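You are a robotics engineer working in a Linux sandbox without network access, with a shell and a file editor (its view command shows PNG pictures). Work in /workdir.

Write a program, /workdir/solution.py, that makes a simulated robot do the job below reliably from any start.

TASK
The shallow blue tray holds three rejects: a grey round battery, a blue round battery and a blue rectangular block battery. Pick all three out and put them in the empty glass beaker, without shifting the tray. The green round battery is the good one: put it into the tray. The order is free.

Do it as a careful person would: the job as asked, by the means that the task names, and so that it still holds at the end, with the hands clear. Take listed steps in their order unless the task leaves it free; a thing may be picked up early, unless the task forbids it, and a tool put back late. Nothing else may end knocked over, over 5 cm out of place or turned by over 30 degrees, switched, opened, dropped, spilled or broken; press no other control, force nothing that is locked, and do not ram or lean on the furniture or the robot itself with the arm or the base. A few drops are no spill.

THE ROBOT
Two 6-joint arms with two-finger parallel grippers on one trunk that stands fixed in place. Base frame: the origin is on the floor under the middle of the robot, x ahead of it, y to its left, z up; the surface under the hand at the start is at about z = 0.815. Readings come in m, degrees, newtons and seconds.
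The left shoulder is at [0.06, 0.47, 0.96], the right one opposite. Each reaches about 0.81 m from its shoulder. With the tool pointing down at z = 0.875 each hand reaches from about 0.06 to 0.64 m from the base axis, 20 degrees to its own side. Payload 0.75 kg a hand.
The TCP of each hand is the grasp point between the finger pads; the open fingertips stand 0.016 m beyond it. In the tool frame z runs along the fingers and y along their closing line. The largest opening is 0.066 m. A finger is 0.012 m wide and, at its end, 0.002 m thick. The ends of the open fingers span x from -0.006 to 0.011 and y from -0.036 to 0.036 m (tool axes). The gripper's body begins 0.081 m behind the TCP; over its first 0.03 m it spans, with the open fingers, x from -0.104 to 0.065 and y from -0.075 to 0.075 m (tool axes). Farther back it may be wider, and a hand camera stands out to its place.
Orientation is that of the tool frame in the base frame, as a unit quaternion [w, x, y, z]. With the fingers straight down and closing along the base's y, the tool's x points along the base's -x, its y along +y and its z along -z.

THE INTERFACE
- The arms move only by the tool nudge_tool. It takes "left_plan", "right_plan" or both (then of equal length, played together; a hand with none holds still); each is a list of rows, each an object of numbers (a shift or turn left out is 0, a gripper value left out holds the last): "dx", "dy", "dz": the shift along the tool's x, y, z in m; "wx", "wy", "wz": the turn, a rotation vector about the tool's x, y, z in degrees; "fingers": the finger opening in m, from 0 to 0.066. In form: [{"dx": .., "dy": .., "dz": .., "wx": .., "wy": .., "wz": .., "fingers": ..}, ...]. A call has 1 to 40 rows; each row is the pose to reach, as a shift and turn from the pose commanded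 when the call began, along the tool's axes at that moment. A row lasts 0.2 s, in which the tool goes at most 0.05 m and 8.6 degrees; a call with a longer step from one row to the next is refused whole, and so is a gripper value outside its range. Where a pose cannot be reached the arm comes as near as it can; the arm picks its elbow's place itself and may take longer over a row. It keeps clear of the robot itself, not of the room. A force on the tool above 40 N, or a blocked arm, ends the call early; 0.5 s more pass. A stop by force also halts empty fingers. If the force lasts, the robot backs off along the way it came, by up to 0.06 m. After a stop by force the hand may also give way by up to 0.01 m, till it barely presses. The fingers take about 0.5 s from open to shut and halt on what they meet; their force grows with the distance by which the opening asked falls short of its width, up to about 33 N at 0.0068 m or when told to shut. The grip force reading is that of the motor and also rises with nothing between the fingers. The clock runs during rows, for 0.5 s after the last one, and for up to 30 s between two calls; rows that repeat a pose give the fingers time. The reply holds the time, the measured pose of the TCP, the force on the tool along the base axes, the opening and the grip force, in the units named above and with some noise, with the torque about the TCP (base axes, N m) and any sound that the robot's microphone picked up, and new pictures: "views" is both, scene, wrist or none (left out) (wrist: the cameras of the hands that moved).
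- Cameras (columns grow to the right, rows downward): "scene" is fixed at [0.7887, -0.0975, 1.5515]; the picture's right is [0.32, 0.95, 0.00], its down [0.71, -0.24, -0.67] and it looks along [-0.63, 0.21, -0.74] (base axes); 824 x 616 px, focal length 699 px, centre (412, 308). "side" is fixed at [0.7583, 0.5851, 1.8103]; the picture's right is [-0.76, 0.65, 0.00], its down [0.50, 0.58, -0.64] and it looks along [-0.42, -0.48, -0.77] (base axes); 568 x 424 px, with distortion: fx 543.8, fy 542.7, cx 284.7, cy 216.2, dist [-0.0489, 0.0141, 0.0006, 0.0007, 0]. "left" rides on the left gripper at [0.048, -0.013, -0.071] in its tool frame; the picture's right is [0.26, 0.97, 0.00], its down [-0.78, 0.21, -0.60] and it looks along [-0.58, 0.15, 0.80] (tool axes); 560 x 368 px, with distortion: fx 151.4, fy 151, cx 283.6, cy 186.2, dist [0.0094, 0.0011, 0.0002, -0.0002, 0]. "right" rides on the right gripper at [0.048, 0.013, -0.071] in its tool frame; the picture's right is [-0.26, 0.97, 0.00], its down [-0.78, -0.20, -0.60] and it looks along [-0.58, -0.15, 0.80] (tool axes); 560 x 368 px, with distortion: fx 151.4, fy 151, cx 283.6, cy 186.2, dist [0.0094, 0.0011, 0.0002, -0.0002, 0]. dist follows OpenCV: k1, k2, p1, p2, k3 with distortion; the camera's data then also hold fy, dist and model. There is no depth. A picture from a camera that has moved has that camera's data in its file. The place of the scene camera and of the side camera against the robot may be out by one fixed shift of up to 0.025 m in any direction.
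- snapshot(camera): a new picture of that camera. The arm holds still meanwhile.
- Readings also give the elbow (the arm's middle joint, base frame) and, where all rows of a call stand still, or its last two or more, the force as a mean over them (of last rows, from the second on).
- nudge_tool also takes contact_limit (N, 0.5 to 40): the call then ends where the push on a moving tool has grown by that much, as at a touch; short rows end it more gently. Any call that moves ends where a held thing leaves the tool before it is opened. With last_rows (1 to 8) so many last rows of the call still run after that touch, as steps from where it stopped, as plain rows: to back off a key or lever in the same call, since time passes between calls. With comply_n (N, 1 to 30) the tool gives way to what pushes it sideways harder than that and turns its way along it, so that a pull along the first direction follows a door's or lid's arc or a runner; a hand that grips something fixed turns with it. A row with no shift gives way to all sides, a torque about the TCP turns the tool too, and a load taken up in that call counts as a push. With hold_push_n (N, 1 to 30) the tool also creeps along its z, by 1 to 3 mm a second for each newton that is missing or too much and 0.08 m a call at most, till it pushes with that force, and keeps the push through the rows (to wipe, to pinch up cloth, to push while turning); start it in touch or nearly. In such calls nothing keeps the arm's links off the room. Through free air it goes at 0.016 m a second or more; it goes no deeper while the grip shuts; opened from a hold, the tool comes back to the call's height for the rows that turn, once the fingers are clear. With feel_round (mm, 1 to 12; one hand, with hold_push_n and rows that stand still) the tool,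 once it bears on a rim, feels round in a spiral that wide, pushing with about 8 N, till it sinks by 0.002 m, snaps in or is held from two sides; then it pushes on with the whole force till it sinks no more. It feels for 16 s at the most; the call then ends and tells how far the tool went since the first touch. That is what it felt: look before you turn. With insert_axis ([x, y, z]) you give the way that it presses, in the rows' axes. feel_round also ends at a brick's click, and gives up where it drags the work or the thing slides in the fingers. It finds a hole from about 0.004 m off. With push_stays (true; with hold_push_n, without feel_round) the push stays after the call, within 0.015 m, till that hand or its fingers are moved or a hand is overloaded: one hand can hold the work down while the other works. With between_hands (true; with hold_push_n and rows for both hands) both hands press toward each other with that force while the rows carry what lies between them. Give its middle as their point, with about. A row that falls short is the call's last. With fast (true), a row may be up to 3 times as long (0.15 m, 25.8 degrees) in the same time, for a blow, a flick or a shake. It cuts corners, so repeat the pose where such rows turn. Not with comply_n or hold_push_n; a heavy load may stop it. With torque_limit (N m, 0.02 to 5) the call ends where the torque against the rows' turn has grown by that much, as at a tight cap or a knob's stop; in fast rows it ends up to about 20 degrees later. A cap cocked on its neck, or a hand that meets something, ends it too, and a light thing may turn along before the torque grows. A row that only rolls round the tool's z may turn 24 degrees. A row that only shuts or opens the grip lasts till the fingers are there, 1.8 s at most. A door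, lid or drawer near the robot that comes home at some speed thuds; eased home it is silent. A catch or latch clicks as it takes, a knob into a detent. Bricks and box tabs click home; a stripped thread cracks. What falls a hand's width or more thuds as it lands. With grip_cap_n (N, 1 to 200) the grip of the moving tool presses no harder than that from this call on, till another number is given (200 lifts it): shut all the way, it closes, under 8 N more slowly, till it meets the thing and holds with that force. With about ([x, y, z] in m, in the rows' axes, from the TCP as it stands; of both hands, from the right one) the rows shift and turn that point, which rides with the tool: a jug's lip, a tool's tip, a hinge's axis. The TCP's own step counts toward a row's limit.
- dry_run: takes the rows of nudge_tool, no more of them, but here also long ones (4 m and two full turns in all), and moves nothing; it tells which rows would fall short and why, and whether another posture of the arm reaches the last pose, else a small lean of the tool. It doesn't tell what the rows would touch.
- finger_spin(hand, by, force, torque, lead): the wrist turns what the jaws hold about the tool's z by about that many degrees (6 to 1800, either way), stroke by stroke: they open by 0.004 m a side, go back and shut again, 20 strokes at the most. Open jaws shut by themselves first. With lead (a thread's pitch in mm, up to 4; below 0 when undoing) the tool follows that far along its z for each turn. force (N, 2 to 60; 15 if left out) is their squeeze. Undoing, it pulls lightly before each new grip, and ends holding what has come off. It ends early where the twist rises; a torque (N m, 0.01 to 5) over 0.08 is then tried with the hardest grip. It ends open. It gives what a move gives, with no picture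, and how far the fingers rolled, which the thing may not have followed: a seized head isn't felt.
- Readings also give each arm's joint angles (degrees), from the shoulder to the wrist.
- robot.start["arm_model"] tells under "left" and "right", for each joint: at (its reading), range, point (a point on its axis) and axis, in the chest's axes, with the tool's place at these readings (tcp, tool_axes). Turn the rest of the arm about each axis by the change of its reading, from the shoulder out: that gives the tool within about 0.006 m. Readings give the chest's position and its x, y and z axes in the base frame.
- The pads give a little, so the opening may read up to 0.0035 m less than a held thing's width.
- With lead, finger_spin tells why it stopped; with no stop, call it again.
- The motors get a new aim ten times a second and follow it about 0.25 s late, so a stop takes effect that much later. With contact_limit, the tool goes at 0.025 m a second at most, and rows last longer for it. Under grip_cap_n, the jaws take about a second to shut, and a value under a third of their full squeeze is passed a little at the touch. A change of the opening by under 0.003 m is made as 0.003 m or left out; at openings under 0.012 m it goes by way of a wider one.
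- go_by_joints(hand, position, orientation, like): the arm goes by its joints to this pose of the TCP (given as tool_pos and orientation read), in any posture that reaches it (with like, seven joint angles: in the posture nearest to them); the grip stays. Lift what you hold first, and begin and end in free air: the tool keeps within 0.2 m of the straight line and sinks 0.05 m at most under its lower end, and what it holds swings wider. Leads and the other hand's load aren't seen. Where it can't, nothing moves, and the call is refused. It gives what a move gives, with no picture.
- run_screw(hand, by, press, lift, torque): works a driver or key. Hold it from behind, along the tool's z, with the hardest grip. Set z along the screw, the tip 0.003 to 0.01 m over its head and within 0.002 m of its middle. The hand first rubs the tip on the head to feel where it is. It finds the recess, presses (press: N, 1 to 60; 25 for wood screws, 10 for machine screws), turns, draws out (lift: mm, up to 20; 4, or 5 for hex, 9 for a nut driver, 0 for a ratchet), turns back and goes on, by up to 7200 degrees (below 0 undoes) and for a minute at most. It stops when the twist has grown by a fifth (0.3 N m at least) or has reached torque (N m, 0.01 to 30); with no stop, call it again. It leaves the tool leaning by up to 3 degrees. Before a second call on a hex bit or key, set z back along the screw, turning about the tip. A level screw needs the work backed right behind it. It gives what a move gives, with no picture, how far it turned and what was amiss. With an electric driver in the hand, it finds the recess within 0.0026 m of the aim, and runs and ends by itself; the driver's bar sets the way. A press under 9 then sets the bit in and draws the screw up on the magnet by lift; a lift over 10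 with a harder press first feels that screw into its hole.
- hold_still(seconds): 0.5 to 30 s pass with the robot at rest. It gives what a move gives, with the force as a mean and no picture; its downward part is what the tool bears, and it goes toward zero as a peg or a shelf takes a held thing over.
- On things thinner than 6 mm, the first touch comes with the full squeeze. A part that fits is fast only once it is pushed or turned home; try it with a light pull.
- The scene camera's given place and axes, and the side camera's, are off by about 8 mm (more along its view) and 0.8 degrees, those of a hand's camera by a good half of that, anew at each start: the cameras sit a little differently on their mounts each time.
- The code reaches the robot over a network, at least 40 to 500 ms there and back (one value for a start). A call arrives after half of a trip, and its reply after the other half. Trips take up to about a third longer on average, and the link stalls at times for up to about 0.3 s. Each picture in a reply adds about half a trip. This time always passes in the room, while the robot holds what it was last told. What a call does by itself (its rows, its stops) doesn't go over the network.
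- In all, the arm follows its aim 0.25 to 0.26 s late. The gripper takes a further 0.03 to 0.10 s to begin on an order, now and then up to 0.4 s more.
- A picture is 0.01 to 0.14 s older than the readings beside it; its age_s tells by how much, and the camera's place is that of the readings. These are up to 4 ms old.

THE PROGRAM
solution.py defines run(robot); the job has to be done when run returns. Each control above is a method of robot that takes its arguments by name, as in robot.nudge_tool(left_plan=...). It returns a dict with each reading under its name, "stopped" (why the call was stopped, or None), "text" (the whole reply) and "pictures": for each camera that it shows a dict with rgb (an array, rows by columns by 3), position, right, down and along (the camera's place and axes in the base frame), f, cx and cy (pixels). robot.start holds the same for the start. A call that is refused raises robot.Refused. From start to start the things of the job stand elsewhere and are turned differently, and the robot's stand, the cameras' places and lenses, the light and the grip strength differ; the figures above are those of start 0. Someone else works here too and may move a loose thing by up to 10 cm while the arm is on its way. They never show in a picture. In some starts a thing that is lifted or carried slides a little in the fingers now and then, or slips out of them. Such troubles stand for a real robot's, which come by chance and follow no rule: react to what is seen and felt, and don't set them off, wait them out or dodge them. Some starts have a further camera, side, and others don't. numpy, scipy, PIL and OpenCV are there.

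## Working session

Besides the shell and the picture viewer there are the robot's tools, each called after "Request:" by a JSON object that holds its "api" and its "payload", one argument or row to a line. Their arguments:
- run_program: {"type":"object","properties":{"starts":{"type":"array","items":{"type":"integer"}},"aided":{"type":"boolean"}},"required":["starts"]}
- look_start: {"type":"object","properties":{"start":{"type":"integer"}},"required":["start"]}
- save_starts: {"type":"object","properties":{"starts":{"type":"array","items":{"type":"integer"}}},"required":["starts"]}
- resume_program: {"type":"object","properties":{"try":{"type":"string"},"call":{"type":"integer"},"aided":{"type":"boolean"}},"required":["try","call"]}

Start 0 reads:
t: 0.0
left_tool_pos: [0.2946, 0.1973, 1.0962]
left_orientation: [-0.003, 0.001, 1.0, 0.004]
left_wrist_force: [0.7, 0.0, 0.5]
left_torque: [0.02, 0.04, 0.0]
left_grip_width: 0.066
left_grasp_force: 0.1
left_joint angles: [49.3, 0.9, 0.0, 82.0, 0.0, 97.7, 49.2]
left_elbow: [0.102, 0.421, 1.2588]
right_tool_pos: [0.2775, -0.0843, 1.0957]
right_orientation: [-0.002, 0.0, 1.0, -0.005]
right_wrist_force: [0.0, -0.1, 0.2]
right_torque: [0.05, 0.0, -0.01]
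right_grip_width: 0.066
right_grasp_force: 0.1
right_joint angles: [60.6, 18.9, 0.0, 57.4, 0.0, 104.4, 60.5]
right_elbow: [0.1351, -0.3361, 1.2241]
chest position: [-0.0001, 0.0002, 0.9601]
chest axes: [[1.0, 0.0, 0.0], [0.0, 1.0, 0.0], [0.0, 0.0, 1.0]]
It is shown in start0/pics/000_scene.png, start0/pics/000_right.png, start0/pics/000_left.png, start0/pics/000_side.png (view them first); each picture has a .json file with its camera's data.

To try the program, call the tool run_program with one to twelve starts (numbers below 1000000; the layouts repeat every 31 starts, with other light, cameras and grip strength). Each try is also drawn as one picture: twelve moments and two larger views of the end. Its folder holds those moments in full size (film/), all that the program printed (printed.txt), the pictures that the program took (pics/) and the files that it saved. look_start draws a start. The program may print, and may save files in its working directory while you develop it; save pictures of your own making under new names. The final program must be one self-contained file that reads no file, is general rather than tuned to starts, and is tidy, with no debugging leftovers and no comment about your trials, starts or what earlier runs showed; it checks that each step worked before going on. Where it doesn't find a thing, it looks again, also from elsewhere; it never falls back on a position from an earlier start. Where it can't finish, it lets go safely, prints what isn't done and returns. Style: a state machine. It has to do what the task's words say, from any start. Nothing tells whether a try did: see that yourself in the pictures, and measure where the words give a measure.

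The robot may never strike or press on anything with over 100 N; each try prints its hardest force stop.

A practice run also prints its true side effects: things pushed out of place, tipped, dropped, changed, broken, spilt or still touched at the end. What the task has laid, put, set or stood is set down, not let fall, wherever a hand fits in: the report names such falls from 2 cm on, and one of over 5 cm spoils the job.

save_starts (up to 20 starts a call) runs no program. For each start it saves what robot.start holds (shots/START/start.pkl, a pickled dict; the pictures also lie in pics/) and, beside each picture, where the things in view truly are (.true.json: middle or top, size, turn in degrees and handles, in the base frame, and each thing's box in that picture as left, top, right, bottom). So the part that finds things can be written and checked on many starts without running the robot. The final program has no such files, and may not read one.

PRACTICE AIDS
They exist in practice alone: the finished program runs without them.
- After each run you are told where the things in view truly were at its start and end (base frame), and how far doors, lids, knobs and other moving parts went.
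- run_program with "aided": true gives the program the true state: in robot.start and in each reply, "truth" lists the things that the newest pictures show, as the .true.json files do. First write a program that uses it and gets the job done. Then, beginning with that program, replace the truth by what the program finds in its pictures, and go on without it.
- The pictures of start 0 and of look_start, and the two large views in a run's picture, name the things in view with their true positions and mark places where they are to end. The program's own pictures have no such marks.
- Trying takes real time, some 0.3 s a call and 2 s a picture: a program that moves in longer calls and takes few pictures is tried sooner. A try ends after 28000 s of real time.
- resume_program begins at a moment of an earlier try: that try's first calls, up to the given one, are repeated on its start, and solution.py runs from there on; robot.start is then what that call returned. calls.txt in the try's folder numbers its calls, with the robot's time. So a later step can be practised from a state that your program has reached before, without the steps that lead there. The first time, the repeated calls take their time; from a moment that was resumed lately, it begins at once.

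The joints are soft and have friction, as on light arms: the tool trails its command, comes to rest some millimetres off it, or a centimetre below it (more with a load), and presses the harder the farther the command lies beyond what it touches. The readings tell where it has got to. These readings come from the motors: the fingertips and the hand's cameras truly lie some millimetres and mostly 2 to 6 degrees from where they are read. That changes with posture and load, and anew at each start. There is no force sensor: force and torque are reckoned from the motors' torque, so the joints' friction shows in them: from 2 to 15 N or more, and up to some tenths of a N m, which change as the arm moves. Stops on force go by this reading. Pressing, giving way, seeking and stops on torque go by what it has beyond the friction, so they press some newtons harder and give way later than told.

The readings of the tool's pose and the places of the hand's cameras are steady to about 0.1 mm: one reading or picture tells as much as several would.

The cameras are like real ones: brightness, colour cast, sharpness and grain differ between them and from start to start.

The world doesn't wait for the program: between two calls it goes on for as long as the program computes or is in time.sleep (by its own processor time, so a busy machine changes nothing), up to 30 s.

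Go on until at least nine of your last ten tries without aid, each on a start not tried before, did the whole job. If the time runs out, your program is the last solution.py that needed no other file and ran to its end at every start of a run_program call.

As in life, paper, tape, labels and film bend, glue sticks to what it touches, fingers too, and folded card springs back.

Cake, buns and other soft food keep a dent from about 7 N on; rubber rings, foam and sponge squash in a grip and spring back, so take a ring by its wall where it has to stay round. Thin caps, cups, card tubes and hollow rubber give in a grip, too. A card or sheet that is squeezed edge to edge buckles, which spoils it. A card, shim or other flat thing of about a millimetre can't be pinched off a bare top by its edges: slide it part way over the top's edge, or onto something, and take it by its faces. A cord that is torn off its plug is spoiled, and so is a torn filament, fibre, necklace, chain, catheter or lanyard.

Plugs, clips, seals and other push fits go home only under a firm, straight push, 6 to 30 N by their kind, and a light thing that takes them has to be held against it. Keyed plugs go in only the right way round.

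```bash
cd /workdir; ls -laR . | head -60; cat start0/pics/*.json; nproc; free -g; python3 -V; python3 -c "import cv2, scipy, numpy; print(cv2.__version__, scipy.__version__, numpy.__version__)"; pip list 2>/dev/null
```

```text
.:
total 16
drwxr-xr-x  4 agent agent 4096 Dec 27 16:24 .
drwxr-xr-x 22 root  root  4096 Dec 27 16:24 ..
drwxr-xr-x  2 agent agent 4096 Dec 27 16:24 pics
drwxr-xr-x  3 agent agent 4096 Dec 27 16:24 start0

./pics:
total 8
drwxr-xr-x 2 agent agent 4096 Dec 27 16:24 .
drwxr-xr-x 4 agent agent 4096 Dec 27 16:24 ..

./start0:
total 12
drwxr-xr-x 3 agent agent 4096 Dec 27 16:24 .
drwxr-xr-x 4 agent agent 4096 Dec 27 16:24 ..
drwxr-xr-x 2 agent agent 4096 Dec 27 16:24 pics

./start0/pics:
total 1680
drwxr-xr-x 2 agent agent   4096 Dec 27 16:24 .
drwxr-xr-x 3 agent agent   4096 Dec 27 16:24 ..
-rw-r--r-- 1 agent agent    274 Jan  1  1970 000_left.json
-rw-r--r-- 1 agent agent 259322 Jan  1  1970 000_left.png
-rw-r--r-- 1 agent agent    278 Jan  1  1970 000_right.json
-rw-r--r-- 1 agent agent 304091 Jan  1  1970 000_right.png
-rw-r--r-- 1 agent agent    197 Jan  1  1970 000_scene.json
-rw-r--r-- 1 agent agent 763528 Jan  1  1970 000_scene.png
-rw-r--r-- 1 agent agent    276 Jan  1  1970 000_side.json
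-rw-r--r-- 1 agent agent 360281 Jan  1  1970 000_side.png
{"position": [0.2475, 0.1833, 1.168], "right": [-0.2552, 0.9669, 0.0098], "down": [0.7793, 0.1996, 0.594], "along": [0.5724, 0.1591, -0.8044], "f": 151.4, "cx": 283.6, "cy": 186.2, "fy": 151.0, "dist": [0.0094, 0.0011, 0.0002, -0.0002, 0], "model": "radial", "age_s": 0.043}{"position": [0.2293, -0.0694, 1.1663], "right": [0.2554, 0.9667, -0.012], "down": [0.7782, -0.1983, 0.5959], "along": [0.5736, -0.1616, -0.8031], "f": 151.4, "cx": 283.6, "cy": 186.2, "fy": 151.0, "dist": [0.0094, 0.0011, 0.0002, -0.0002, 0], "model": "radial", "age_s": 0.038}{"position": [0.7887, -0.0975, 1.5515], "right": [0.318, 0.9481, 0.0], "down": [0.7057, -0.2367, -0.6678], "along": [-0.6332, 0.2124, -0.7443], "f": 699.1, "cx": 412.0, "cy": 308.0, "age_s": 0.113}{"position": [0.7583, 0.5851, 1.8103], "right": [-0.7567, 0.6538, 0.0], "down": [0.5049, 0.5844, -0.6353], "along": [-0.4153, -0.4807, -0.7723], "f": 543.8, "cx": 284.7, "cy": 216.2, "fy": 542.7, "dist": [-0.0489, 0.0141, 0.0006, 0.0007, 0], "model": "radial", "age_s": 0.053}2
               total        used        free      shared  buff/cache   available
Mem:               3           0           3           0           0           3
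Swap:              0           0           0
Python 3.13.15
4.12.0 1.16.1 2.3.5
```

View /workdir/start0/pics/000_scene.png

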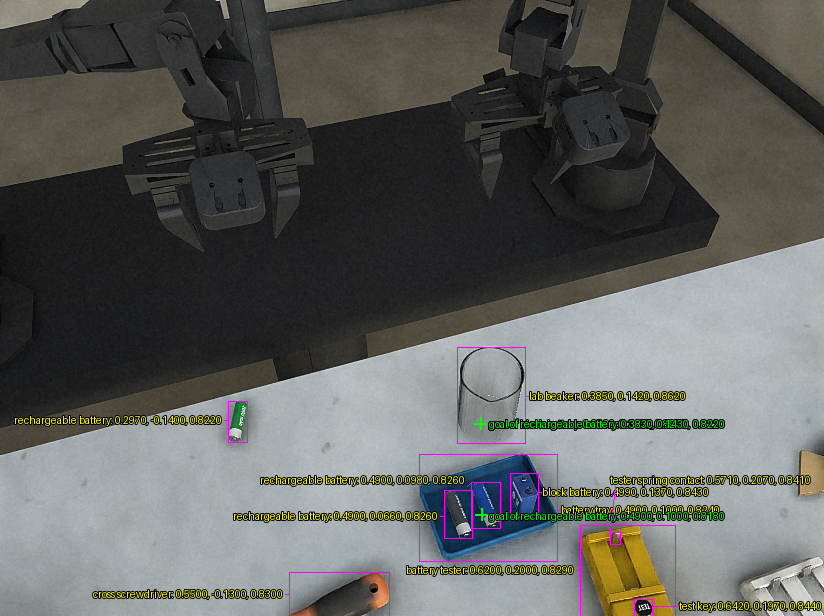

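View /workdir/start0/pics/000_right.png

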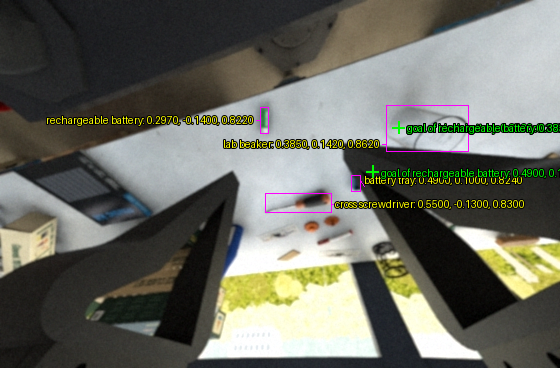

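View /workdir/start0/pics/000_left.png

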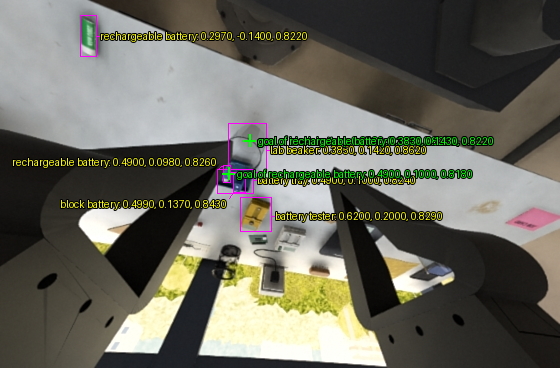

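View /workdir/start0/pics/000_side.png

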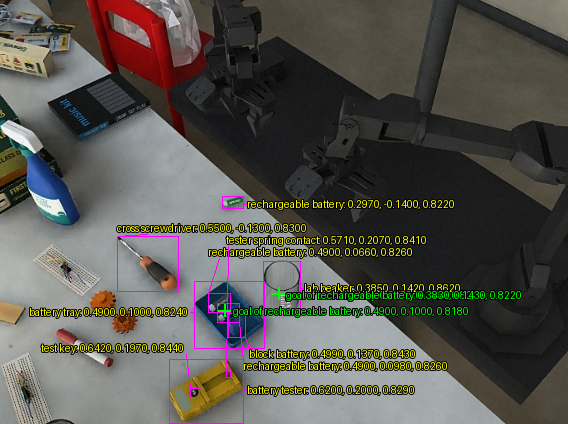

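Request:
{"api": "save_starts", "payload": {
  "starts": [0,1,2,3,4,5,6,7,8,9,10,11,12,13,14,15,16,17,18,19]
}}

```text
shots/0: start.pkl, pics/000_scene.true.json, pics/000_right.true.json, pics/000_left.true.json, pics/000_side.true.json
shots/1: start.pkl, pics/000_scene.true.json, pics/000_right.true.json, pics/000_left.true.json, pics/000_side.true.json
shots/2: start.pkl, pics/000_scene.true.json, pics/000_right.true.json, pics/000_left.true.json, pics/000_side.true.json
shots/3: start.pkl, pics/000_scene.true.json, pics/000_right.true.json, pics/000_left.true.json, pics/000_side.true.json
shots/4: start.pkl, pics/000_scene.true.json, pics/000_right.true.json, pics/000_left.true.json, pics/000_side.true.json
shots/5: start.pkl, pics/000_scene.true.json, pics/000_right.true.json, pics/000_left.true.json, pics/000_side.true.json
shots/6: start.pkl, pics/000_scene.true.json, pics/000_right.true.json, pics/000_left.true.json, pics/000_side.true.json
shots/7: start.pkl, pics/000_scene.true.json, pics/000_right.true.json, pics/000_left.true.json, pics/000_side.true.json
shots/8: start.pkl, pics/000_scene.true.json, pics/000_right.true.json, pics/000_left.true.json, pics/000_side.true.json
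shots/9: start.pkl, pics/000_scene.true.json, pics/000_right.true.json, pics/000_left.true.json, pics/000_side.true.json
shots/10: start.pkl, pics/000_scene.true.json, pics/000_right.true.json, pics/000_left.true.json, pics/000_side.true.json
shots/11: start.pkl, pics/000_scene.true.json, pics/000_right.true.json, pics/000_left.true.json, pics/000_side.true.json
shots/12: start.pkl, pics/000_scene.true.json, pics/000_right.true.json, pics/000_left.true.json, pics/000_side.true.json
shots/13: start.pkl, pics/000_scene.true.json, pics/000_right.true.json, pics/000_left.true.json, pics/000_side.true.json
shots/14: start.pkl, pics/000_scene.true.json, pics/000_right.true.json, pics/000_left.true.json, pics/000_side.true.json
shots/15: start.pkl, pics/000_scene.true.json, pics/000_right.true.json, pics/000_left.true.json, pics/000_side.true.json
shots/16: start.pkl, pics/000_scene.true.json, pics/000_right.true.json, pics/000_left.true.json, pics/000_side.true.json
shots/17: start.pkl, pics/000_scene.true.json, pics/000_right.true.json, pics/000_left.true.json, pics/000_side.true.json
shots/18: start.pkl, pics/000_scene.true.json, pics/000_right.true.json, pics/000_left.true.json, pics/000_side.true.json
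shots/19: start.pkl, pics/000_scene.true.json, pics/000_right.true.json, pics/000_left.true.json, pics/000_side.true.json
```

```bash
cd /workdir; ls shots shots/0 shots/0/pics; cat shots/0/pics/000_scene.true.json; echo; python3 -c "
import pickle
s=pickle.load(open('shots/0/start.pkl','rb'))
for k,v in s.items():
    if k=='pictures':
        for c,p in v.items():
            print(c,{kk:(vv.shape if kk=='rgb' else vv) for kk,vv in p.items()})
    else: print(k,repr(v))
"
```

```text
shots:
0
1
10
11
12
13
14
15
16
17
18
19
2
3
4
5
6
7
8
9

shots/0:
pics
start.pkl

shots/0/pics:
000_left.json
000_left.png
000_left.true.json
000_right.json
000_right.png
000_right.true.json
000_scene.json
000_scene.png
000_scene.true.json
000_side.json
000_side.png
000_side.true.json
{"time_s": 0.0, "things": [{"name": "block battery", "centre": [0.499, 0.137, 0.843], "size": [0.026, 0.018, 0.048], "yaw": 0.0, "tilt": 0, "foot_top_z": [0.819, 0.867], "box": [510, 473, 538, 517]}, {"name": "lab beaker", "centre": [0.385, 0.142, 0.862], "size": [0.075, 0.071, 0.095], "yaw": 156.0, "tilt": 0, "foot_top_z": [0.815, 0.91], "box": [457, 347, 525, 443]}, {"name": "rechargeable battery", "centre": [0.49, 0.066, 0.826], "size": [0.05, 0.014, 0.014], "yaw": 0.0, "tilt": 0, "foot_top_z": [0.819, 0.833], "box": [444, 490, 472, 538]}, {"name": "rechargeable battery", "centre": [0.49, 0.098, 0.826], "size": [0.05, 0.014, 0.014], "yaw": 0.0, "tilt": 0, "foot_top_z": [0.819, 0.833], "box": [471, 482, 500, 528]}, {"name": "rechargeable battery", "centre": [0.297, -0.14, 0.822], "size": [0.05, 0.014, 0.014], "yaw": -19.0, "tilt": 0, "foot_top_z": [0.815, 0.829], "box": [228, 401, 247, 442]}, {"name": "battery tray", "top": [0.49, 0.1, 0.818], "size": [0.12, 0.076], "yaw": -90.0}, {"name": "battery tray",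 "centre": [0.49, 0.1, 0.824], "size": [0.13, 0.085, 0.018], "yaw": -90.0, "tilt": 0, "foot_top_z": [0.815, 0.833], "box": [419, 454, 557, 561]}, {"name": "tester spring contact", "centre": [0.571, 0.207, 0.841], "moves": "slides", "axis": [-0.99, 0.14, 0.0], "now": -0.0, "shut_open": [0.0, 0.004], "box": [610, 532, 620, 544]}, {"name": "cross screwdriver", "centre": [0.55, -0.13, 0.83], "size": [0.204, 0.034, 0.031], "yaw": -84.0, "tilt": 0, "foot_top_z": [0.815, 0.846], "handles": [[0.544, -0.074, 0.83]], "box": [289, 572, 389, 616]}, {"name": "battery tester", "centre": [0.62, 0.2, 0.829], "size": [0.062, 0.125, 0.028], "yaw": -98.0, "tilt": 0, "foot_top_z": [0.815, 0.843], "box": [580, 525, 675, 616]}, {"name": "test key", "centre": [0.642, 0.197, 0.844], "handles": [[0.642, 0.197, 0.846]], "moves": "slides", "axis": [0.0, 0.0, -1.0], "now": -0.0, "shut_open": [0.0, 0.002], "box": [634, 599, 652, 616]}]}
stopped None
text 't: 0.0\nleft_tool_pos: [0.2946, 0.1973, 1.0962]\nleft_orientation: [-0.003, 0.001, 1.0, 0.004]\nleft_wrist_force: [0.7, 0.0, 0.5]\nleft_torque: [0.02, 0.04, 0.0]\nleft_grip_width: 0.066\nleft_grasp_force: 0.1\nleft_joint angles: [49.3, 0.9, 0.0, 82.0, 0.0, 97.7, 49.2]\nleft_elbow: [0.102, 0.421, 1.2588]\nright_tool_pos: [0.2775, -0.0843, 1.0957]\nright_orientation: [-0.002, 0.0, 1.0, -0.005]\nright_wrist_force: [0.0, -0.1, 0.2]\nright_torque: [0.05, 0.0, -0.01]\nright_grip_width: 0.066\nright_grasp_force: 0.1\nright_joint angles: [60.6, 18.9, 0.0, 57.4, 0.0, 104.4, 60.5]\nright_elbow: [0.1351, -0.3361, 1.2241]\nchest position: [-0.0001, 0.0002, 0.9601]\nchest axes: [[1.0, 0.0, 0.0], [0.0, 1.0, 0.0], [0.0, 0.0, 1.0]]'
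t 0.0
left_tool_pos [0.2946, 0.1973, 1.0962]
left_orientation [-0.003, 0.001, 1.0, 0.004]
left_wrist_force [0.7, 0.0, 0.5]
left_torque [0.02, 0.04, 0.0]
left_grip_width 0.066
left_grasp_force 0.1
left_joint angles [49.3, 0.9, 0.0, 82.0, 0.0, 97.7, 49.2]
left_elbow [0.102, 0.421, 1.2588]
right_tool_pos [0.2775, -0.0843, 1.0957]
right_orientation [-0.002, 0.0, 1.0, -0.005]
right_wrist_force [0.0, -0.1, 0.2]
right_torque [0.05, 0.0, -0.01]
right_grip_width 0.066
right_grasp_force 0.1
right_joint angles [60.6, 18.9, 0.0, 57.4, 0.0, 104.4, 60.5]
right_elbow [0.1351, -0.3361, 1.2241]
chest position [-0.0001, 0.0002, 0.9601]
chest axes [[1.0, 0.0, 0.0], [0.0, 1.0, 0.0], [0.0, 0.0, 1.0]]
scene {'position': array([ 0.7887, -0.0975,  1.5515]), 'right': array([0.318 , 0.9481, 0.    ]), 'down': array([ 0.7057, -0.2367, -0.6678]), 'along': array([-0.6332,  0.2124, -0.7443]), 'f': 699.1, 'cx': 412.0, 'cy': 308.0, 'age_s': 0.113, 'rgb': (616, 824, 3)}
right {'position': array([ 0.2293, -0.0694,  1.1663]), 'right': array([ 0.2554,  0.9667, -0.012 ]), 'down': array([ 0.7782, -0.1983,  0.5959]), 'along': array([ 0.5736, -0.1616, -0.8031]), 'f': 151.4, 'cx': 283.6, 'cy': 186.2, 'fy': 151.0, 'dist': array([ 0.0094,  0.0011,  0.0002, -0.0002,  0.    ]), 'model': 'radial', 'age_s': 0.038, 'rgb': (368, 560, 3)}
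left {'position': array([0.2475, 0.1833, 1.168 ]), 'right': array([-0.2552,  0.9669,  0.0098]), 'down': array([0.7793, 0.1996, 0.594 ]), 'along': array([ 0.5724,  0.1591, -0.8044]), 'f': 151.4, 'cx': 283.6, 'cy': 186.2, 'fy': 151.0, 'dist': array([ 0.0094,  0.0011,  0.0002, -0.0002,  0.    ]), 'model': 'radial', 'age_s': 0.043, 'rgb': (368, 560, 3)}
side {'position': array([0.7583, 0.5851, 1.8103]), 'right': array([-0.7567,  0.6538,  0.    ]), 'down': array([ 0.5049,  0.5844, -0.6353]), 'along': array([-0.4153, -0.4807, -0.7723]), 'f': 543.8, 'cx': 284.7, 'cy': 216.2, 'fy': 542.7, 'dist': array([-0.0489,  0.0141,  0.0006,  0.0007,  0.    ]), 'model': 'radial', 'age_s': 0.053, 'rgb': (424, 568, 3)}
arm_model {'left': {'at': [49.34, 0.9, 0.0, 82.04, -0.01, 97.75, 49.22], 'range': [[-175.0, 175.0], [-104.0, 70.0], [0.0, 0.0], [2.0, 178.0], [-175.0, 175.0], [-105.0, 126.0], [-175.0, 175.0]], 'point': [[0.06, 0.47, -0.048], [0.06, 0.47, 0.0], [0.06, 0.47, 0.0], [0.1019, 0.4213, 0.299], [0.2312, 0.2707, 0.3236], [0.2959, 0.1954, 0.3359], [0.2951, 0.1964, 0.2312]], 'axis': [[0.0, 0.0, -1.0], [0.7586, 0.6516, 0.0], [0.0, 0.0, 0.0], [0.7586, 0.6516, 0.0], [-0.6466, 0.7528, -0.123], [0.7586, 0.6516, 0.0001], [0.0077, -0.0091, 0.9999]], 'slides': [False, False, False, False, False, False, False], 'tcp': [0.2944, 0.1972, 0.1362], 'tool_axes': [[-1.0, 0.0013, 0.0069], [0.0014, 1.0, 0.0091], [-0.0069, 0.0091, -0.9999]]}, 'right': {'at': [60.61, 18.93, 0.0, 57.41, -0.02, 104.37, 60.54], 'range': [[-175.0, 175.0], [-104.0, 70.0], [0.0, 0.0], [2.0, 178.0], [-175.0, 175.0], [-105.0, 126.0], [-175.0, 175.0]], 'point': [[0.06, -0.47, -0.0481], [0.06, -0.47, 0.0], [0.06, -0.47, 0.0], [0.1354, -0.3361, 0.2645], [0.2308, -0.1668, 0.3117], [0.2784, -0.0821, 0.3353], [0.2778, -0.0833, 0.2306]],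 'axis': [[0.0, 0.0, 1.0], [-0.8713, 0.4907, 0.0], [0.0, 0.0, 0.0], [-0.8713, 0.4907, 0.0], [0.4768, 0.8467, 0.2362], [-0.8713, 0.4907, -0.0003], [-0.0059, -0.0109, -0.9999]], 'slides': [False, False, False, False, False, False, False], 'tcp': [0.2773, -0.0843, 0.1356], 'tool_axes': [[-1.0, -0.0004, 0.0051], [-0.0005, 0.9999, -0.0109], [-0.0051, -0.0109, -0.9999]]}}
```

Request:
{"api": "save_starts", "payload": {
  "starts": [20,21,22,23,24,25,26,27,28,29,30,31,32,33,34,35,36,37,38,39]
}}

```text
shots/20: start.pkl, pics/000_scene.true.json, pics/000_right.true.json, pics/000_left.true.json, pics/000_side.true.json
shots/21: start.pkl, pics/000_scene.true.json, pics/000_right.true.json, pics/000_left.true.json, pics/000_side.true.json
shots/22: start.pkl, pics/000_scene.true.json, pics/000_right.true.json, pics/000_left.true.json, pics/000_side.true.json
shots/23: start.pkl, pics/000_scene.true.json, pics/000_right.true.json, pics/000_left.true.json, pics/000_side.true.json
shots/24: start.pkl, pics/000_scene.true.json, pics/000_right.true.json, pics/000_left.true.json, pics/000_side.true.json
shots/25: start.pkl, pics/000_scene.true.json, pics/000_right.true.json, pics/000_left.true.json, pics/000_side.true.json
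shots/26: start.pkl, pics/000_scene.true.json, pics/000_right.true.json, pics/000_left.true.json, pics/000_side.true.json
shots/27: start.pkl, pics/000_scene.true.json, pics/000_right.true.json, pics/000_left.true.json, pics/000_side.true.json
shots/28: start.pkl, pics/000_scene.true.json, pics/000_right.true.json, pics/000_left.true.json, pics/000_side.true.json
shots/29: start.pkl, pics/000_scene.true.json, pics/000_right.true.json, pics/000_left.true.json, pics/000_side.true.json
shots/30: start.pkl, pics/000_scene.true.json, pics/000_right.true.json, pics/000_left.true.json, pics/000_side.true.json
shots/31: start.pkl, pics/000_scene.true.json, pics/000_right.true.json, pics/000_left.true.json, pics/000_side.true.json
shots/32: start.pkl, pics/000_scene.true.json, pics/000_right.true.json, pics/000_left.true.json, pics/000_side.true.json
shots/33: start.pkl, pics/000_scene.true.json, pics/000_right.true.json, pics/000_left.true.json, pics/000_side.true.json
shots/34: start.pkl, pics/000_scene.true.json, pics/000_right.true.json, pics/000_left.true.json, pics/000_side.true.json
shots/35: start.pkl, pics/000_scene.true.json, pics/000_right.true.json, pics/000_left.true.json, pics/000_side.true.json
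shots/36: start.pkl, pics/000_scene.true.json, pics/000_right.true.json, pics/000_left.true.json, pics/000_side.true.json
shots/37: start.pkl, pics/000_scene.true.json, pics/000_right.true.json, pics/000_left.true.json, pics/000_side.true.json
shots/38: start.pkl, pics/000_scene.true.json, pics/000_right.true.json, pics/000_left.true.json, pics/000_side.true.json
shots/39: start.pkl, pics/000_scene.true.json, pics/000_right.true.json, pics/000_left.true.json, pics/000_side.true.json
```

```bash
cd /workdir; mkdir -p dev out; cat > dev/summ.py <<'E'
import pickle, json, glob, sys, numpy as np
for i in sorted(int(p.split('/')[1]) for p in glob.glob('shots/*')):
    s=pickle.load(open(f'shots/{i}/start.pkl','rb'))
    th={}
    for c in s['pictures']:
        for t in json.load(open(f'shots/{i}/pics/000_{c}.true.json'))['things']:
            if 'centre' in t and 'size' in t: th[(t['name'],tuple(t['centre']))]=t
    sc=s['pictures']['scene']
    print(i, list(s['pictures']), 'L',s['left_tool_pos'],'R',s['right_tool_pos'],'chest',s['chest position'],'cam',sc['position'],sc['along'],sc['f'],sc['rgb'].shape)
    for k,t in sorted(th.items()):
        print('    ',t['name'],t['centre'],t['size'],t['yaw'],t['tilt'],t['foot_top_z'])
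E
python3 dev/summ.py | head -150
```

```text
0 ['scene', 'right', 'left', 'side'] L [0.2946, 0.1973, 1.0962] R [0.2775, -0.0843, 1.0957] chest [-0.0001, 0.0002, 0.9601] cam [ 0.7887 -0.0975  1.5515] [-0.6332  0.2124 -0.7443] 699.1 (616, 824, 3)
     battery tester [0.62, 0.2, 0.829] [0.062, 0.125, 0.028] -98.0 0 [0.815, 0.843]
     battery tray [0.49, 0.1, 0.824] [0.13, 0.085, 0.018] -90.0 0 [0.815, 0.833]
     block battery [0.499, 0.137, 0.843] [0.026, 0.018, 0.048] 0.0 0 [0.819, 0.867]
     cross screwdriver [0.55, -0.13, 0.83] [0.204, 0.034, 0.031] -84.0 0 [0.815, 0.846]
     lab beaker [0.385, 0.142, 0.862] [0.075, 0.071, 0.095] 156.0 0 [0.815, 0.91]
     rechargeable battery [0.297, -0.14, 0.822] [0.05, 0.014, 0.014] -19.0 0 [0.815, 0.829]
     rechargeable battery [0.49, 0.066, 0.826] [0.05, 0.014, 0.014] 0.0 0 [0.819, 0.833]
     rechargeable battery [0.49, 0.098, 0.826] [0.05, 0.014, 0.014] 0.0 0 [0.819, 0.833]
1 ['scene', 'right', 'left', 'side'] L [0.2791, 0.0812, 1.0955] R [0.2933, -0.1983, 1.0968] chest [0.0002, 0.0001, 0.9599] cam [0.6573 0.3922 1.428 ] [-0.4867 -0.6597 -0.5727] 790.6 (616, 824, 3)
     battery tester [0.57, 0.05, 0.829] [0.062, 0.125, 0.028] -98.0 0 [0.815, 0.843]
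     battery tray [0.44, -0.05, 0.824] [0.13, 0.085, 0.018] -90.0 0 [0.815, 0.833]
     block battery [0.449, -0.013, 0.843] [0.026, 0.018, 0.048] 0.0 0 [0.819, 0.867]
     cross screwdriver [0.5, -0.28, 0.83] [0.204, 0.034, 0.031] -84.0 0 [0.815, 0.846]
     failed print [0.61, -0.18, 0.823] [0.05, 0.05, 0.017] -90.0 0 [0.815, 0.832]
     lab beaker [0.26, -0.09, 0.862] [0.075, 0.071, 0.095] -29.0 0 [0.815, 0.91]
     plywood offcut [0.52, 0.31, 0.818] [0.06, 0.025, 0.006] -40.0 0 [0.815, 0.821]
     printed gear [0.62, -0.25, 0.826] [0.05, 0.05, 0.022] -90.0 0 [0.815, 0.837]
     rechargeable battery [0.322, -0.188, 0.822] [0.05, 0.014, 0.014] -10.0 0 [0.815, 0.829]
     rechargeable battery [0.44, -0.084, 0.826] [0.05, 0.014, 0.014] 0.0 0 [0.819, 0.833]
     rechargeable battery [0.44, -0.052, 0.826] [0.05, 0.014, 0.014] 0.0 0 [0.819, 0.833]
2 ['scene', 'right', 'left', 'side'] L [0.3376, 0.708, 1.0828] R [0.2634, -0.1214, 1.0965] chest [-0.0001, 0.0003, 0.9599] cam [ 0.7781 -0.4182  1.6213] [-0.4254  0.4876 -0.7624] 688.1 (616, 824, 3)
     battery tray [0.59, 0.0, 0.824] [0.13, 0.085, 0.018] -90.0 0 [0.815, 0.833]
     bead cup [0.71, 0.77, 0.858] [0.076, 0.074, 0.085] -90.0 0 [0.815, 0.9]
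     block battery [0.599, 0.037, 0.843] [0.026, 0.018, 0.048] 0.0 0 [0.819, 0.867]
     index card [0.47, 0.97, 0.816] [0.127, 0.076, 0.002] -90.0 0 [0.815, 0.817]
     lab beaker [0.46, 0.101, 0.862] [0.075, 0.071, 0.095] -103.0 0 [0.815, 0.91]
     rechargeable battery [0.514, -0.226, 0.822] [0.05, 0.014, 0.014] -114.0 0 [0.815, 0.829]
     rechargeable battery [0.59, -0.034, 0.826] [0.05, 0.014, 0.014] 0.0 0 [0.819, 0.833]
     rechargeable battery [0.59, -0.002, 0.826] [0.05, 0.014, 0.014] 0.0 0 [0.819, 0.833]
3 ['scene', 'right', 'left', 'side'] L [0.2811, 0.073, 1.0947] R [0.2962, -0.1943, 1.0972] chest [-0.0, -0.0001, 0.9599] cam [ 0.7236 -0.3181  1.5358] [-0.5965  0.3751 -0.7096] 677.6 (616, 824, 3)
     battery tester [0.57, 0.05, 0.829] [0.062, 0.125, 0.028] -98.0 0 [0.815, 0.843]
     battery tray [0.44, -0.05, 0.824] [0.13, 0.085, 0.018] -90.0 0 [0.815, 0.833]
     block battery [0.449, -0.013, 0.843] [0.026, 0.018, 0.048] 0.0 0 [0.819, 0.867]
     cross screwdriver [0.5, -0.28, 0.83] [0.204, 0.034, 0.031] -84.0 0 [0.815, 0.846]
     failed print [0.61, -0.18, 0.823] [0.05, 0.05, 0.017] -90.0 0 [0.815, 0.832]
     lab beaker [0.251, -0.088, 0.862] [0.075, 0.071, 0.095] 150.0 0 [0.815, 0.91]
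     plywood offcut [0.52, 0.31, 0.818] [0.06, 0.025, 0.006] -40.0 0 [0.815, 0.821]
     printed gear [0.62, -0.25, 0.826] [0.05, 0.05, 0.022] -90.0 0 [0.815, 0.837]
     rechargeable battery [0.353, -0.248, 0.822] [0.05, 0.014, 0.014] -118.0 0 [0.815, 0.829]
     rechargeable battery [0.44, -0.084, 0.826] [0.05, 0.014, 0.014] 0.0 0 [0.819, 0.833]
     rechargeable battery [0.44, -0.052, 0.826] [0.05, 0.014, 0.014] 0.0 0 [0.819, 0.833]
4 ['scene', 'right', 'left', 'side'] L [0.3751, 0.6544, 1.0818] R [0.3556, -0.3118, 1.0975] chest [0.0, 0.0, 0.9599] cam [ 0.7453 -0.4788  1.5555] [-0.4944  0.4874 -0.7197] 711.3 (616, 824, 3)
     battery tray [0.49, -0.05, 0.824] [0.13, 0.085, 0.018] -90.0 0 [0.815, 0.833]
     bead cup [0.61, 0.72, 0.858] [0.076, 0.074, 0.085] -90.0 0 [0.815, 0.9]
     block battery [0.499, -0.013, 0.843] [0.026, 0.018, 0.048] 0.0 0 [0.819, 0.867]
     cross screwdriver [0.55, -0.28, 0.83] [0.204, 0.034, 0.031] -84.0 0 [0.815, 0.846]
     failed print [0.66, -0.18, 0.823] [0.05, 0.05, 0.017] -90.0 0 [0.815, 0.832]
     index card [0.37, 0.92, 0.816] [0.127, 0.076, 0.002] -90.0 0 [0.815, 0.817]
     lab beaker [0.327, -0.148, 0.862] [0.075, 0.071, 0.095] -175.0 0 [0.815, 0.91]
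     printed gear [0.67, -0.25, 0.826] [0.05, 0.05, 0.022] -90.0 0 [0.815, 0.837]
     rechargeable battery [0.457, -0.263, 0.822] [0.05, 0.014, 0.014] 114.0 0 [0.815, 0.829]
     rechargeable battery [0.49, -0.084, 0.826] [0.05, 0.014, 0.014] 0.0 0 [0.819, 0.833]
     rechargeable battery [0.49, -0.052, 0.826] [0.05, 0.014, 0.014] 0.0 0 [0.819, 0.833]
     rubber stamp [0.58, 0.95, 0.854] [0.062, 0.032, 0.078] -90.0 0 [0.815, 0.893]
     spray bottle [0.627, -0.539, 0.95] [0.111, 0.058, 0.27] 110.0 0 [0.815, 1.085]
5 ['scene', 'right', 'left', 'side'] L [0.3102, 0.1718, 1.0965] R [0.2872, -0.0399, 1.0945] chest [0.0001, 0.0001, 0.9599] cam [0.2668 0.717  1.4038] [ 0.1493 -0.8259 -0.5438] 846.2 (616, 824, 3)
     battery tester [0.62, 0.2, 0.829] [0.062, 0.125, 0.028] -98.0 0 [0.815, 0.843]
     battery tray [0.49, 0.1, 0.824] [0.13, 0.085, 0.018] -90.0 0 [0.815, 0.833]
     block battery [0.499, 0.137, 0.843] [0.026, 0.018, 0.048] 0.0 0 [0.819, 0.867]
     cross screwdriver [0.55, -0.13, 0.83] [0.204, 0.034, 0.031] -84.0 0 [0.815, 0.846]
     lab beaker [0.377, 0.224, 0.862] [0.075, 0.071, 0.095] 28.0 0 [0.815, 0.91]
     rechargeable battery [0.473, -0.07, 0.822] [0.05, 0.014, 0.014] -39.0 0 [0.815, 0.829]
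     rechargeable battery [0.49, 0.066, 0.826] [0.05, 0.014, 0.014] 0.0 0 [0.819, 0.833]
     rechargeable battery [0.49, 0.098, 0.826] [0.05, 0.014, 0.014] 0.0 0 [0.819, 0.833]
6 ['scene', 'right', 'left', 'side'] L [0.3014, 0.1872, 1.0963] R [0.2748, -0.0932, 1.0954] chest [-0.0001, 0.0001, 0.9599] cam [0.832  0.3429 1.4408] [-0.6787 -0.3876 -0.6238] 846.2 (616, 824, 3)
     battery tester [0.62, 0.15, 0.829] [0.062, 0.125, 0.028] -98.0 0 [0.815, 0.843]
     battery tray [0.49, 0.05, 0.824] [0.13, 0.085, 0.018] -90.0 0 [0.815, 0.833]
     block battery [0.499, 0.087, 0.843] [0.026, 0.018, 0.048] 0.0 0 [0.819, 0.867]
     cross screwdriver [0.55, -0.18, 0.83] [0.204, 0.034, 0.031] -84.0 0 [0.815, 0.846]
     lab beaker [0.373, 0.141, 0.862] [0.075, 0.071, 0.095] 92.0 0 [0.815, 0.91]
     plywood offcut [0.57, 0.41, 0.818] [0.06, 0.025, 0.006] -40.0 0 [0.815, 0.821]
     rechargeable battery [0.278, -0.037, 0.822] [0.05, 0.014, 0.014] -99.0 0 [0.815, 0.829]
     rechargeable battery [0.49, 0.016, 0.826] [0.05, 0.014, 0.014] 0.0 0 [0.819, 0.833]
     rechargeable battery [0.49, 0.048, 0.826] [0.05, 0.014, 0.014] 0.0 0 [0.819, 0.833]
7 ['scene', 'right', 'left', 'side'] L [0.3056, 0.1803, 1.0968] R [0.2671, -0.1136, 1.0961] chest [-0.0001, 0.0001, 0.96] cam [0.8385 0.1805 1.4711] [-0.7165 -0.2471 -0.6524] 684.5 (616, 824, 3)
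     battery tester [0.62, 0.15, 0.829] [0.062, 0.125, 0.028] -98.0 0 [0.815, 0.843]
     battery tray [0.49, 0.05, 0.824] [0.13, 0.085, 0.018] -90.0 0 [0.815, 0.833]
     block battery [0.499, 0.087, 0.843] [0.026, 0.018, 0.048] 0.0 0 [0.819, 0.867]
     cross screwdriver [0.55, -0.18, 0.83] [0.204, 0.034, 0.031] -84.0 0 [0.815, 0.846]
     lab beaker [0.303, 0.124, 0.862] [0.075, 0.071, 0.095] 172.0 0 [0.815, 0.91]
     plywood offcut [0.57, 0.41, 0.818] [0.06, 0.025, 0.006] -40.0 0 [0.815, 0.821]
     rechargeable battery [0.352, -0.208, 0.822] [0.05, 0.014, 0.014] -58.0 0 [0.815, 0.829]
     rechargeable battery [0.49, 0.016, 0.826] [0.05, 0.014, 0.014] 0.0 0 [0.819, 0.833]
     rechargeable battery [0.49, 0.048, 0.826] [0.05, 0.014, 0.014] 0.0 0 [0.819, 0.833]
8 ['scene', 'right', 'left', 'side'] L [0.287, 0.2078, 1.1207] R [0.2799, -0.0761, 1.0951] chest [-0.0001, 0.0001, 0.9601] cam [ 0.8518 -0.0251  1.4947] [-0.7172  0.1415 -0.6824] 675.6 (616, 824, 3)
     battery tester [0.62, 0.2, 0.829] [0.062, 0.125, 0.028] -98.0 0 [0.815, 0.843]
     battery tray [0.49, 0.1, 0.824] [0.13, 0.085, 0.018] -90.0 0 [0.815, 0.833]
     block battery [0.499, 0.137, 0.843] [0.026, 0.018, 0.048] 0.0 0 [0.819, 0.867]
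     cross screwdriver [0.55, -0.13, 0.83] [0.204, 0.034, 0.031] -84.0 0 [0.815, 0.846]
     lab beaker [0.368, 0.21, 0.862] [0.075, 0.071, 0.095] 16.0 0 [0.815, 0.91]
     rechargeable battery [0.344, 0.003, 0.822] [0.05, 0.014, 0.014] 87.0 0 [0.815, 0.829]
     rechargeable battery [0.49, 0.066, 0.826] [0.05, 0.014, 0.014] 0.0 0 [0.819, 0.833]
     rechargeable battery [0.49, 0.098, 0.826] [0.05, 0.014, 0.014] 0.0 0 [0.819, 0.833]
9 ['scene', 'right', 'left', 'side'] L [0.2777, 0.0847, 1.1242] R [0.3026, -0.1841, 1.0967] chest [0.0003, 0.0001, 0.9598] cam [0.9039 0.5266 1.709 ] [-0.501  -0.5301 -0.6841] 846.2 (616, 824, 3)
     battery tray [0.54, 0.0, 0.824] [0.13, 0.085, 0.018] -90.0 0 [0.815, 0.833]
     block battery [0.549, 0.037, 0.843] [0.026, 0.018, 0.048] 0.0 0 [0.819, 0.867]
     cross screwdriver [0.6, -0.23, 0.83] [0.204, 0.034, 0.031] -84.0 0 [0.815, 0.846]
     lab beaker [0.347, -0.021, 0.862] [0.075, 0.071, 0.095] -120.0 0 [0.815, 0.91]
     rechargeable battery [0.395, -0.277, 0.822] [0.05, 0.014, 0.014] 94.0 0 [0.815, 0.829]
     rechargeable battery [0.54, -0.034, 0.826] [0.05, 0.014, 0.014] 0.0 0 [0.819, 0.833]
     rechargeable battery [0.54, -0.002, 0.826] [0.05, 0.014, 0.014] 0.0 0 [0.819, 0.833]
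10 ['scene', 'right', 'left', 'side'] L [0.2842, 0.0574, 1.0953] R [0.2591, -0.1294, 1.0969] chest [-0.0, 0.0, 0.9599] cam [ 0.848  -0.3627  1.3971] [-0.6898  0.4518 -0.5657] 693.2 (616, 824, 3)
     battery tester [0.62, 0.05, 0.829] [0.062, 0.125, 0.028] -98.0 0 [0.815, 0.843]
     battery tray [0.49, -0.05, 0.824] [0.13, 0.085, 0.018] -90.0 0 [0.815, 0.833]
     block battery [0.499, -0.013, 0.843] [0.026, 0.018, 0.048] 0.0 0 [0.819, 0.867]
     cross screwdriver [0.55, -0.28, 0.83] [0.204, 0.034, 0.031] -84.0 0 [0.815, 0.846]
     lab beaker [0.365, -0.009, 0.862] [0.075, 0.071, 0.095] 97.0 0 [0.815, 0.91]
     rechargeable battery [0.332, -0.089, 0.822] [0.05, 0.014, 0.014] 60.0 0 [0.815, 0.829]
     rechargeable battery [0.49, -0.084, 0.826] [0.05, 0.014, 0.014] 0.0 0 [0.819, 0.833]
     rechargeable battery [0.49, -0.052, 0.826] [0.05, 0.014, 0.014] 0.0 0 [0.819, 0.833]
11 ['scene', 'right', 'left', 'side'] L [0.3166, 0.1595, 1.0967] R [0.2772, -0.0863, 1.124] chest [-0.0001, -0.0001, 0.9599] cam [ 0.6019 -0.5477  1.3732] [-0.3302  0.8108 -0.4833] 820.7 (616, 824, 3)
     battery tester [0.67, 0.2, 0.829] [0.062, 0.125, 0.028] -98.0 0 [0.815, 0.843]
     battery tray [0.54, 0.1, 0.824] [0.13, 0.085, 0.018] -90.0 0 [0.815, 0.833]
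     block battery [0.549, 0.137, 0.843] [0.026, 0.018, 0.048] 0.0 0 [0.819, 0.867]
     cross screwdriver [0.6, -0.13, 0.83] [0.204, 0.034, 0.031] -84.0 0 [0.815, 0.846]
     lab beaker [0.369, 0.073, 0.862] [0.075, 0.071, 0.095] -70.0 0 [0.815, 0.91]
     rechargeable battery [0.388, -0.046, 0.822] [0.05, 0.014, 0.014] -95.0 0 [0.815, 0.829]
     rechargeable battery [0.54, 0.066, 0.826] [0.05, 0.014, 0.014] 0.0 0 [0.819, 0.833]
     rechargeable battery [0.54, 0.098, 0.826] [0.05, 0.014, 0.014] 0.0 0 [0.819, 0.833]
12 ['scene', 'right', 'left', 'side'] L [0.2668, 0.1143, 1.1279] R [0.3111, -0.1691, 1.0968] chest [-0.0, -0.0, 0.9601] cam [0.7941 0.245  1.4902] [-0.6465 -0.3439 -0.681 ] 796.8 (616, 824, 3)
     battery tray [0.49, 0.0, 0.824] [0.13, 0.085, 0.018] -90.0 0 [0.815, 0.833]
     block battery [0.499, 0.037, 0.843] [0.026, 0.018, 0.048] 0.0 0 [0.819, 0.867]
     cross screwdriver [0.55, -0.23, 0.83] [0.204, 0.034, 0.031] -84.0 0 [0.815, 0.846]
     failed print [0.66, -0.13, 0.823] [0.05, 0.05, 0.017] -90.0 0 [0.815, 0.832]
     lab beaker [0.284, 0.048, 0.862] [0.075, 0.071, 0.095] -14.0 0 [0.815, 0.91]
     printed gear [0.67, -0.2, 0.826] [0.05, 0.05, 0.022] -90.0 0 [0.815, 0.837]
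     rechargeable battery [0.433, -0.109, 0.822] [0.05, 0.014, 0.014] 18.0 0 [0.815, 0.829]
     rechargeable battery [0.49, -0.034, 0.826] [0.05, 0.014, 0.014] 0.0 0 [0.819, 0.833]
     rechargeable battery [0.49, -0.002, 0.826] [0.05, 0.014, 0.014] 0.0 0 [0.819, 0.833]
13 ['scene', 'right', 'left', 'side'] L [0.2736, 0.0967, 1.096] R [0.309, -0.1734, 1.0968] chest [0.0002, 0.0, 0.9601] cam [ 0.7995 -0.2624  1.5101] [-0.6369  0.33   -0.6968] 707.9 (616, 824, 3)
     battery tester [0.62, 0.1, 0.829] [0.062, 0.125, 0.028] -98.0 0 [0.815, 0.843]
     battery tray [0.49, 0.0, 0.824] [0.13, 0.085, 0.018] -90.0 0 [0.815, 0.833]
     block battery [0.499, 0.037, 0.843] [0.026, 0.018, 0.048] 0.0 0 [0.819, 0.867]
     cross screwdriver [0.55, -0.23, 0.83] [0.204, 0.034, 0.031] -84.0 0 [0.815, 0.846]
     failed print [0.66, -0.13, 0.823] [0.05, 0.05, 0.017] -90.0 0 [0.815, 0.832]
     lab beaker [0.38, -0.028, 0.862] [0.075, 0.071, 0.095] 166.0 0 [0.815, 0.91]
     rechargeable battery [0.34, -0.185, 0.822] [0.05, 0.014, 0.014] -163.0 0 [0.815, 0.829]
     rechargeable battery [0.49, -0.034, 0.826] [0.05, 0.014, 0.014] 0.0 0 [0.819, 0.833]
     rechargeable battery [0.49, -0.002, 0.826] [0.05, 0.014, 0.014] 0.0 0 [0.819, 0.833]
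14 ['scene', 'right', 'left', 'side'] L [0.2836, 0.0639, 1.0956] R [0.3031, -0.1834, 1.0964] chest [-0.0, -0.0001, 0.9599] cam [ 0.6977 -0.2632  1.6395] [-0.4628  0.331  -0.8223] 590.9 (616, 824, 3)
     battery tester [0.62, 0.05, 0.829] [0.062, 0.125, 0.028] -98.0 0 [0.815, 0.843]
     battery tray [0.49, -0.05, 0.824] [0.13, 0.085, 0.018] -90.0 0 [0.815, 0.833]
     block battery [0.499, -0.013, 0.843] [0.026, 0.018, 0.048] 0.0 0 [0.819, 0.867]
     cross screwdriver [0.55, -0.28, 0.83] [0.204, 0.034, 0.031] -84.0 0 [0.815, 0.846]
     lab beaker [0.293, 0.032, 0.862] [0.075, 0.071, 0.095] -98.0 0 [0.815, 0.91]
     rechargeable battery [0.482, -0.239, 0.822] [0.05, 0.014, 0.014] 156.0 0 [0.815, 0.829]
     rechargeable battery [0.49, -0.084, 0.826] [0.05, 0.014, 0.014] 0.0 0 [0.819, 0.833]
     rechargeable battery [0.49, -0.052, 0.826] [0.05, 0.014, 0.014] 0.0 0 [0.819, 0.833]
15 ['scene', 'right', 'left', 'side'] L [0.2834, 0.0635, 1.0948] R [0.3115, -0.2794, 1.1458] chest [0.0, -0.0, 0.96] cam [ 0.6193 -0.527   1.5127] [-0.4178  0.6068 -0.6762] 694.0 (616, 824, 3)Traceback (most recent call last):
  File "/workdir/dev/summ.py", line 11, in <module>
    print('    ',t['name'],t['centre'],t['size'],t['yaw'],t['tilt'],t['foot_top_z'])
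    ~~~~~^^^^^^^^^^^^^^^^^^^^^^^^^^^^^^^^^^^^^^^^^^^^^^^^^^^^^^^^^^^^^^^^^^^^^^^^^^^
BrokenPipeError: [Errno 32] Broken pipe
```

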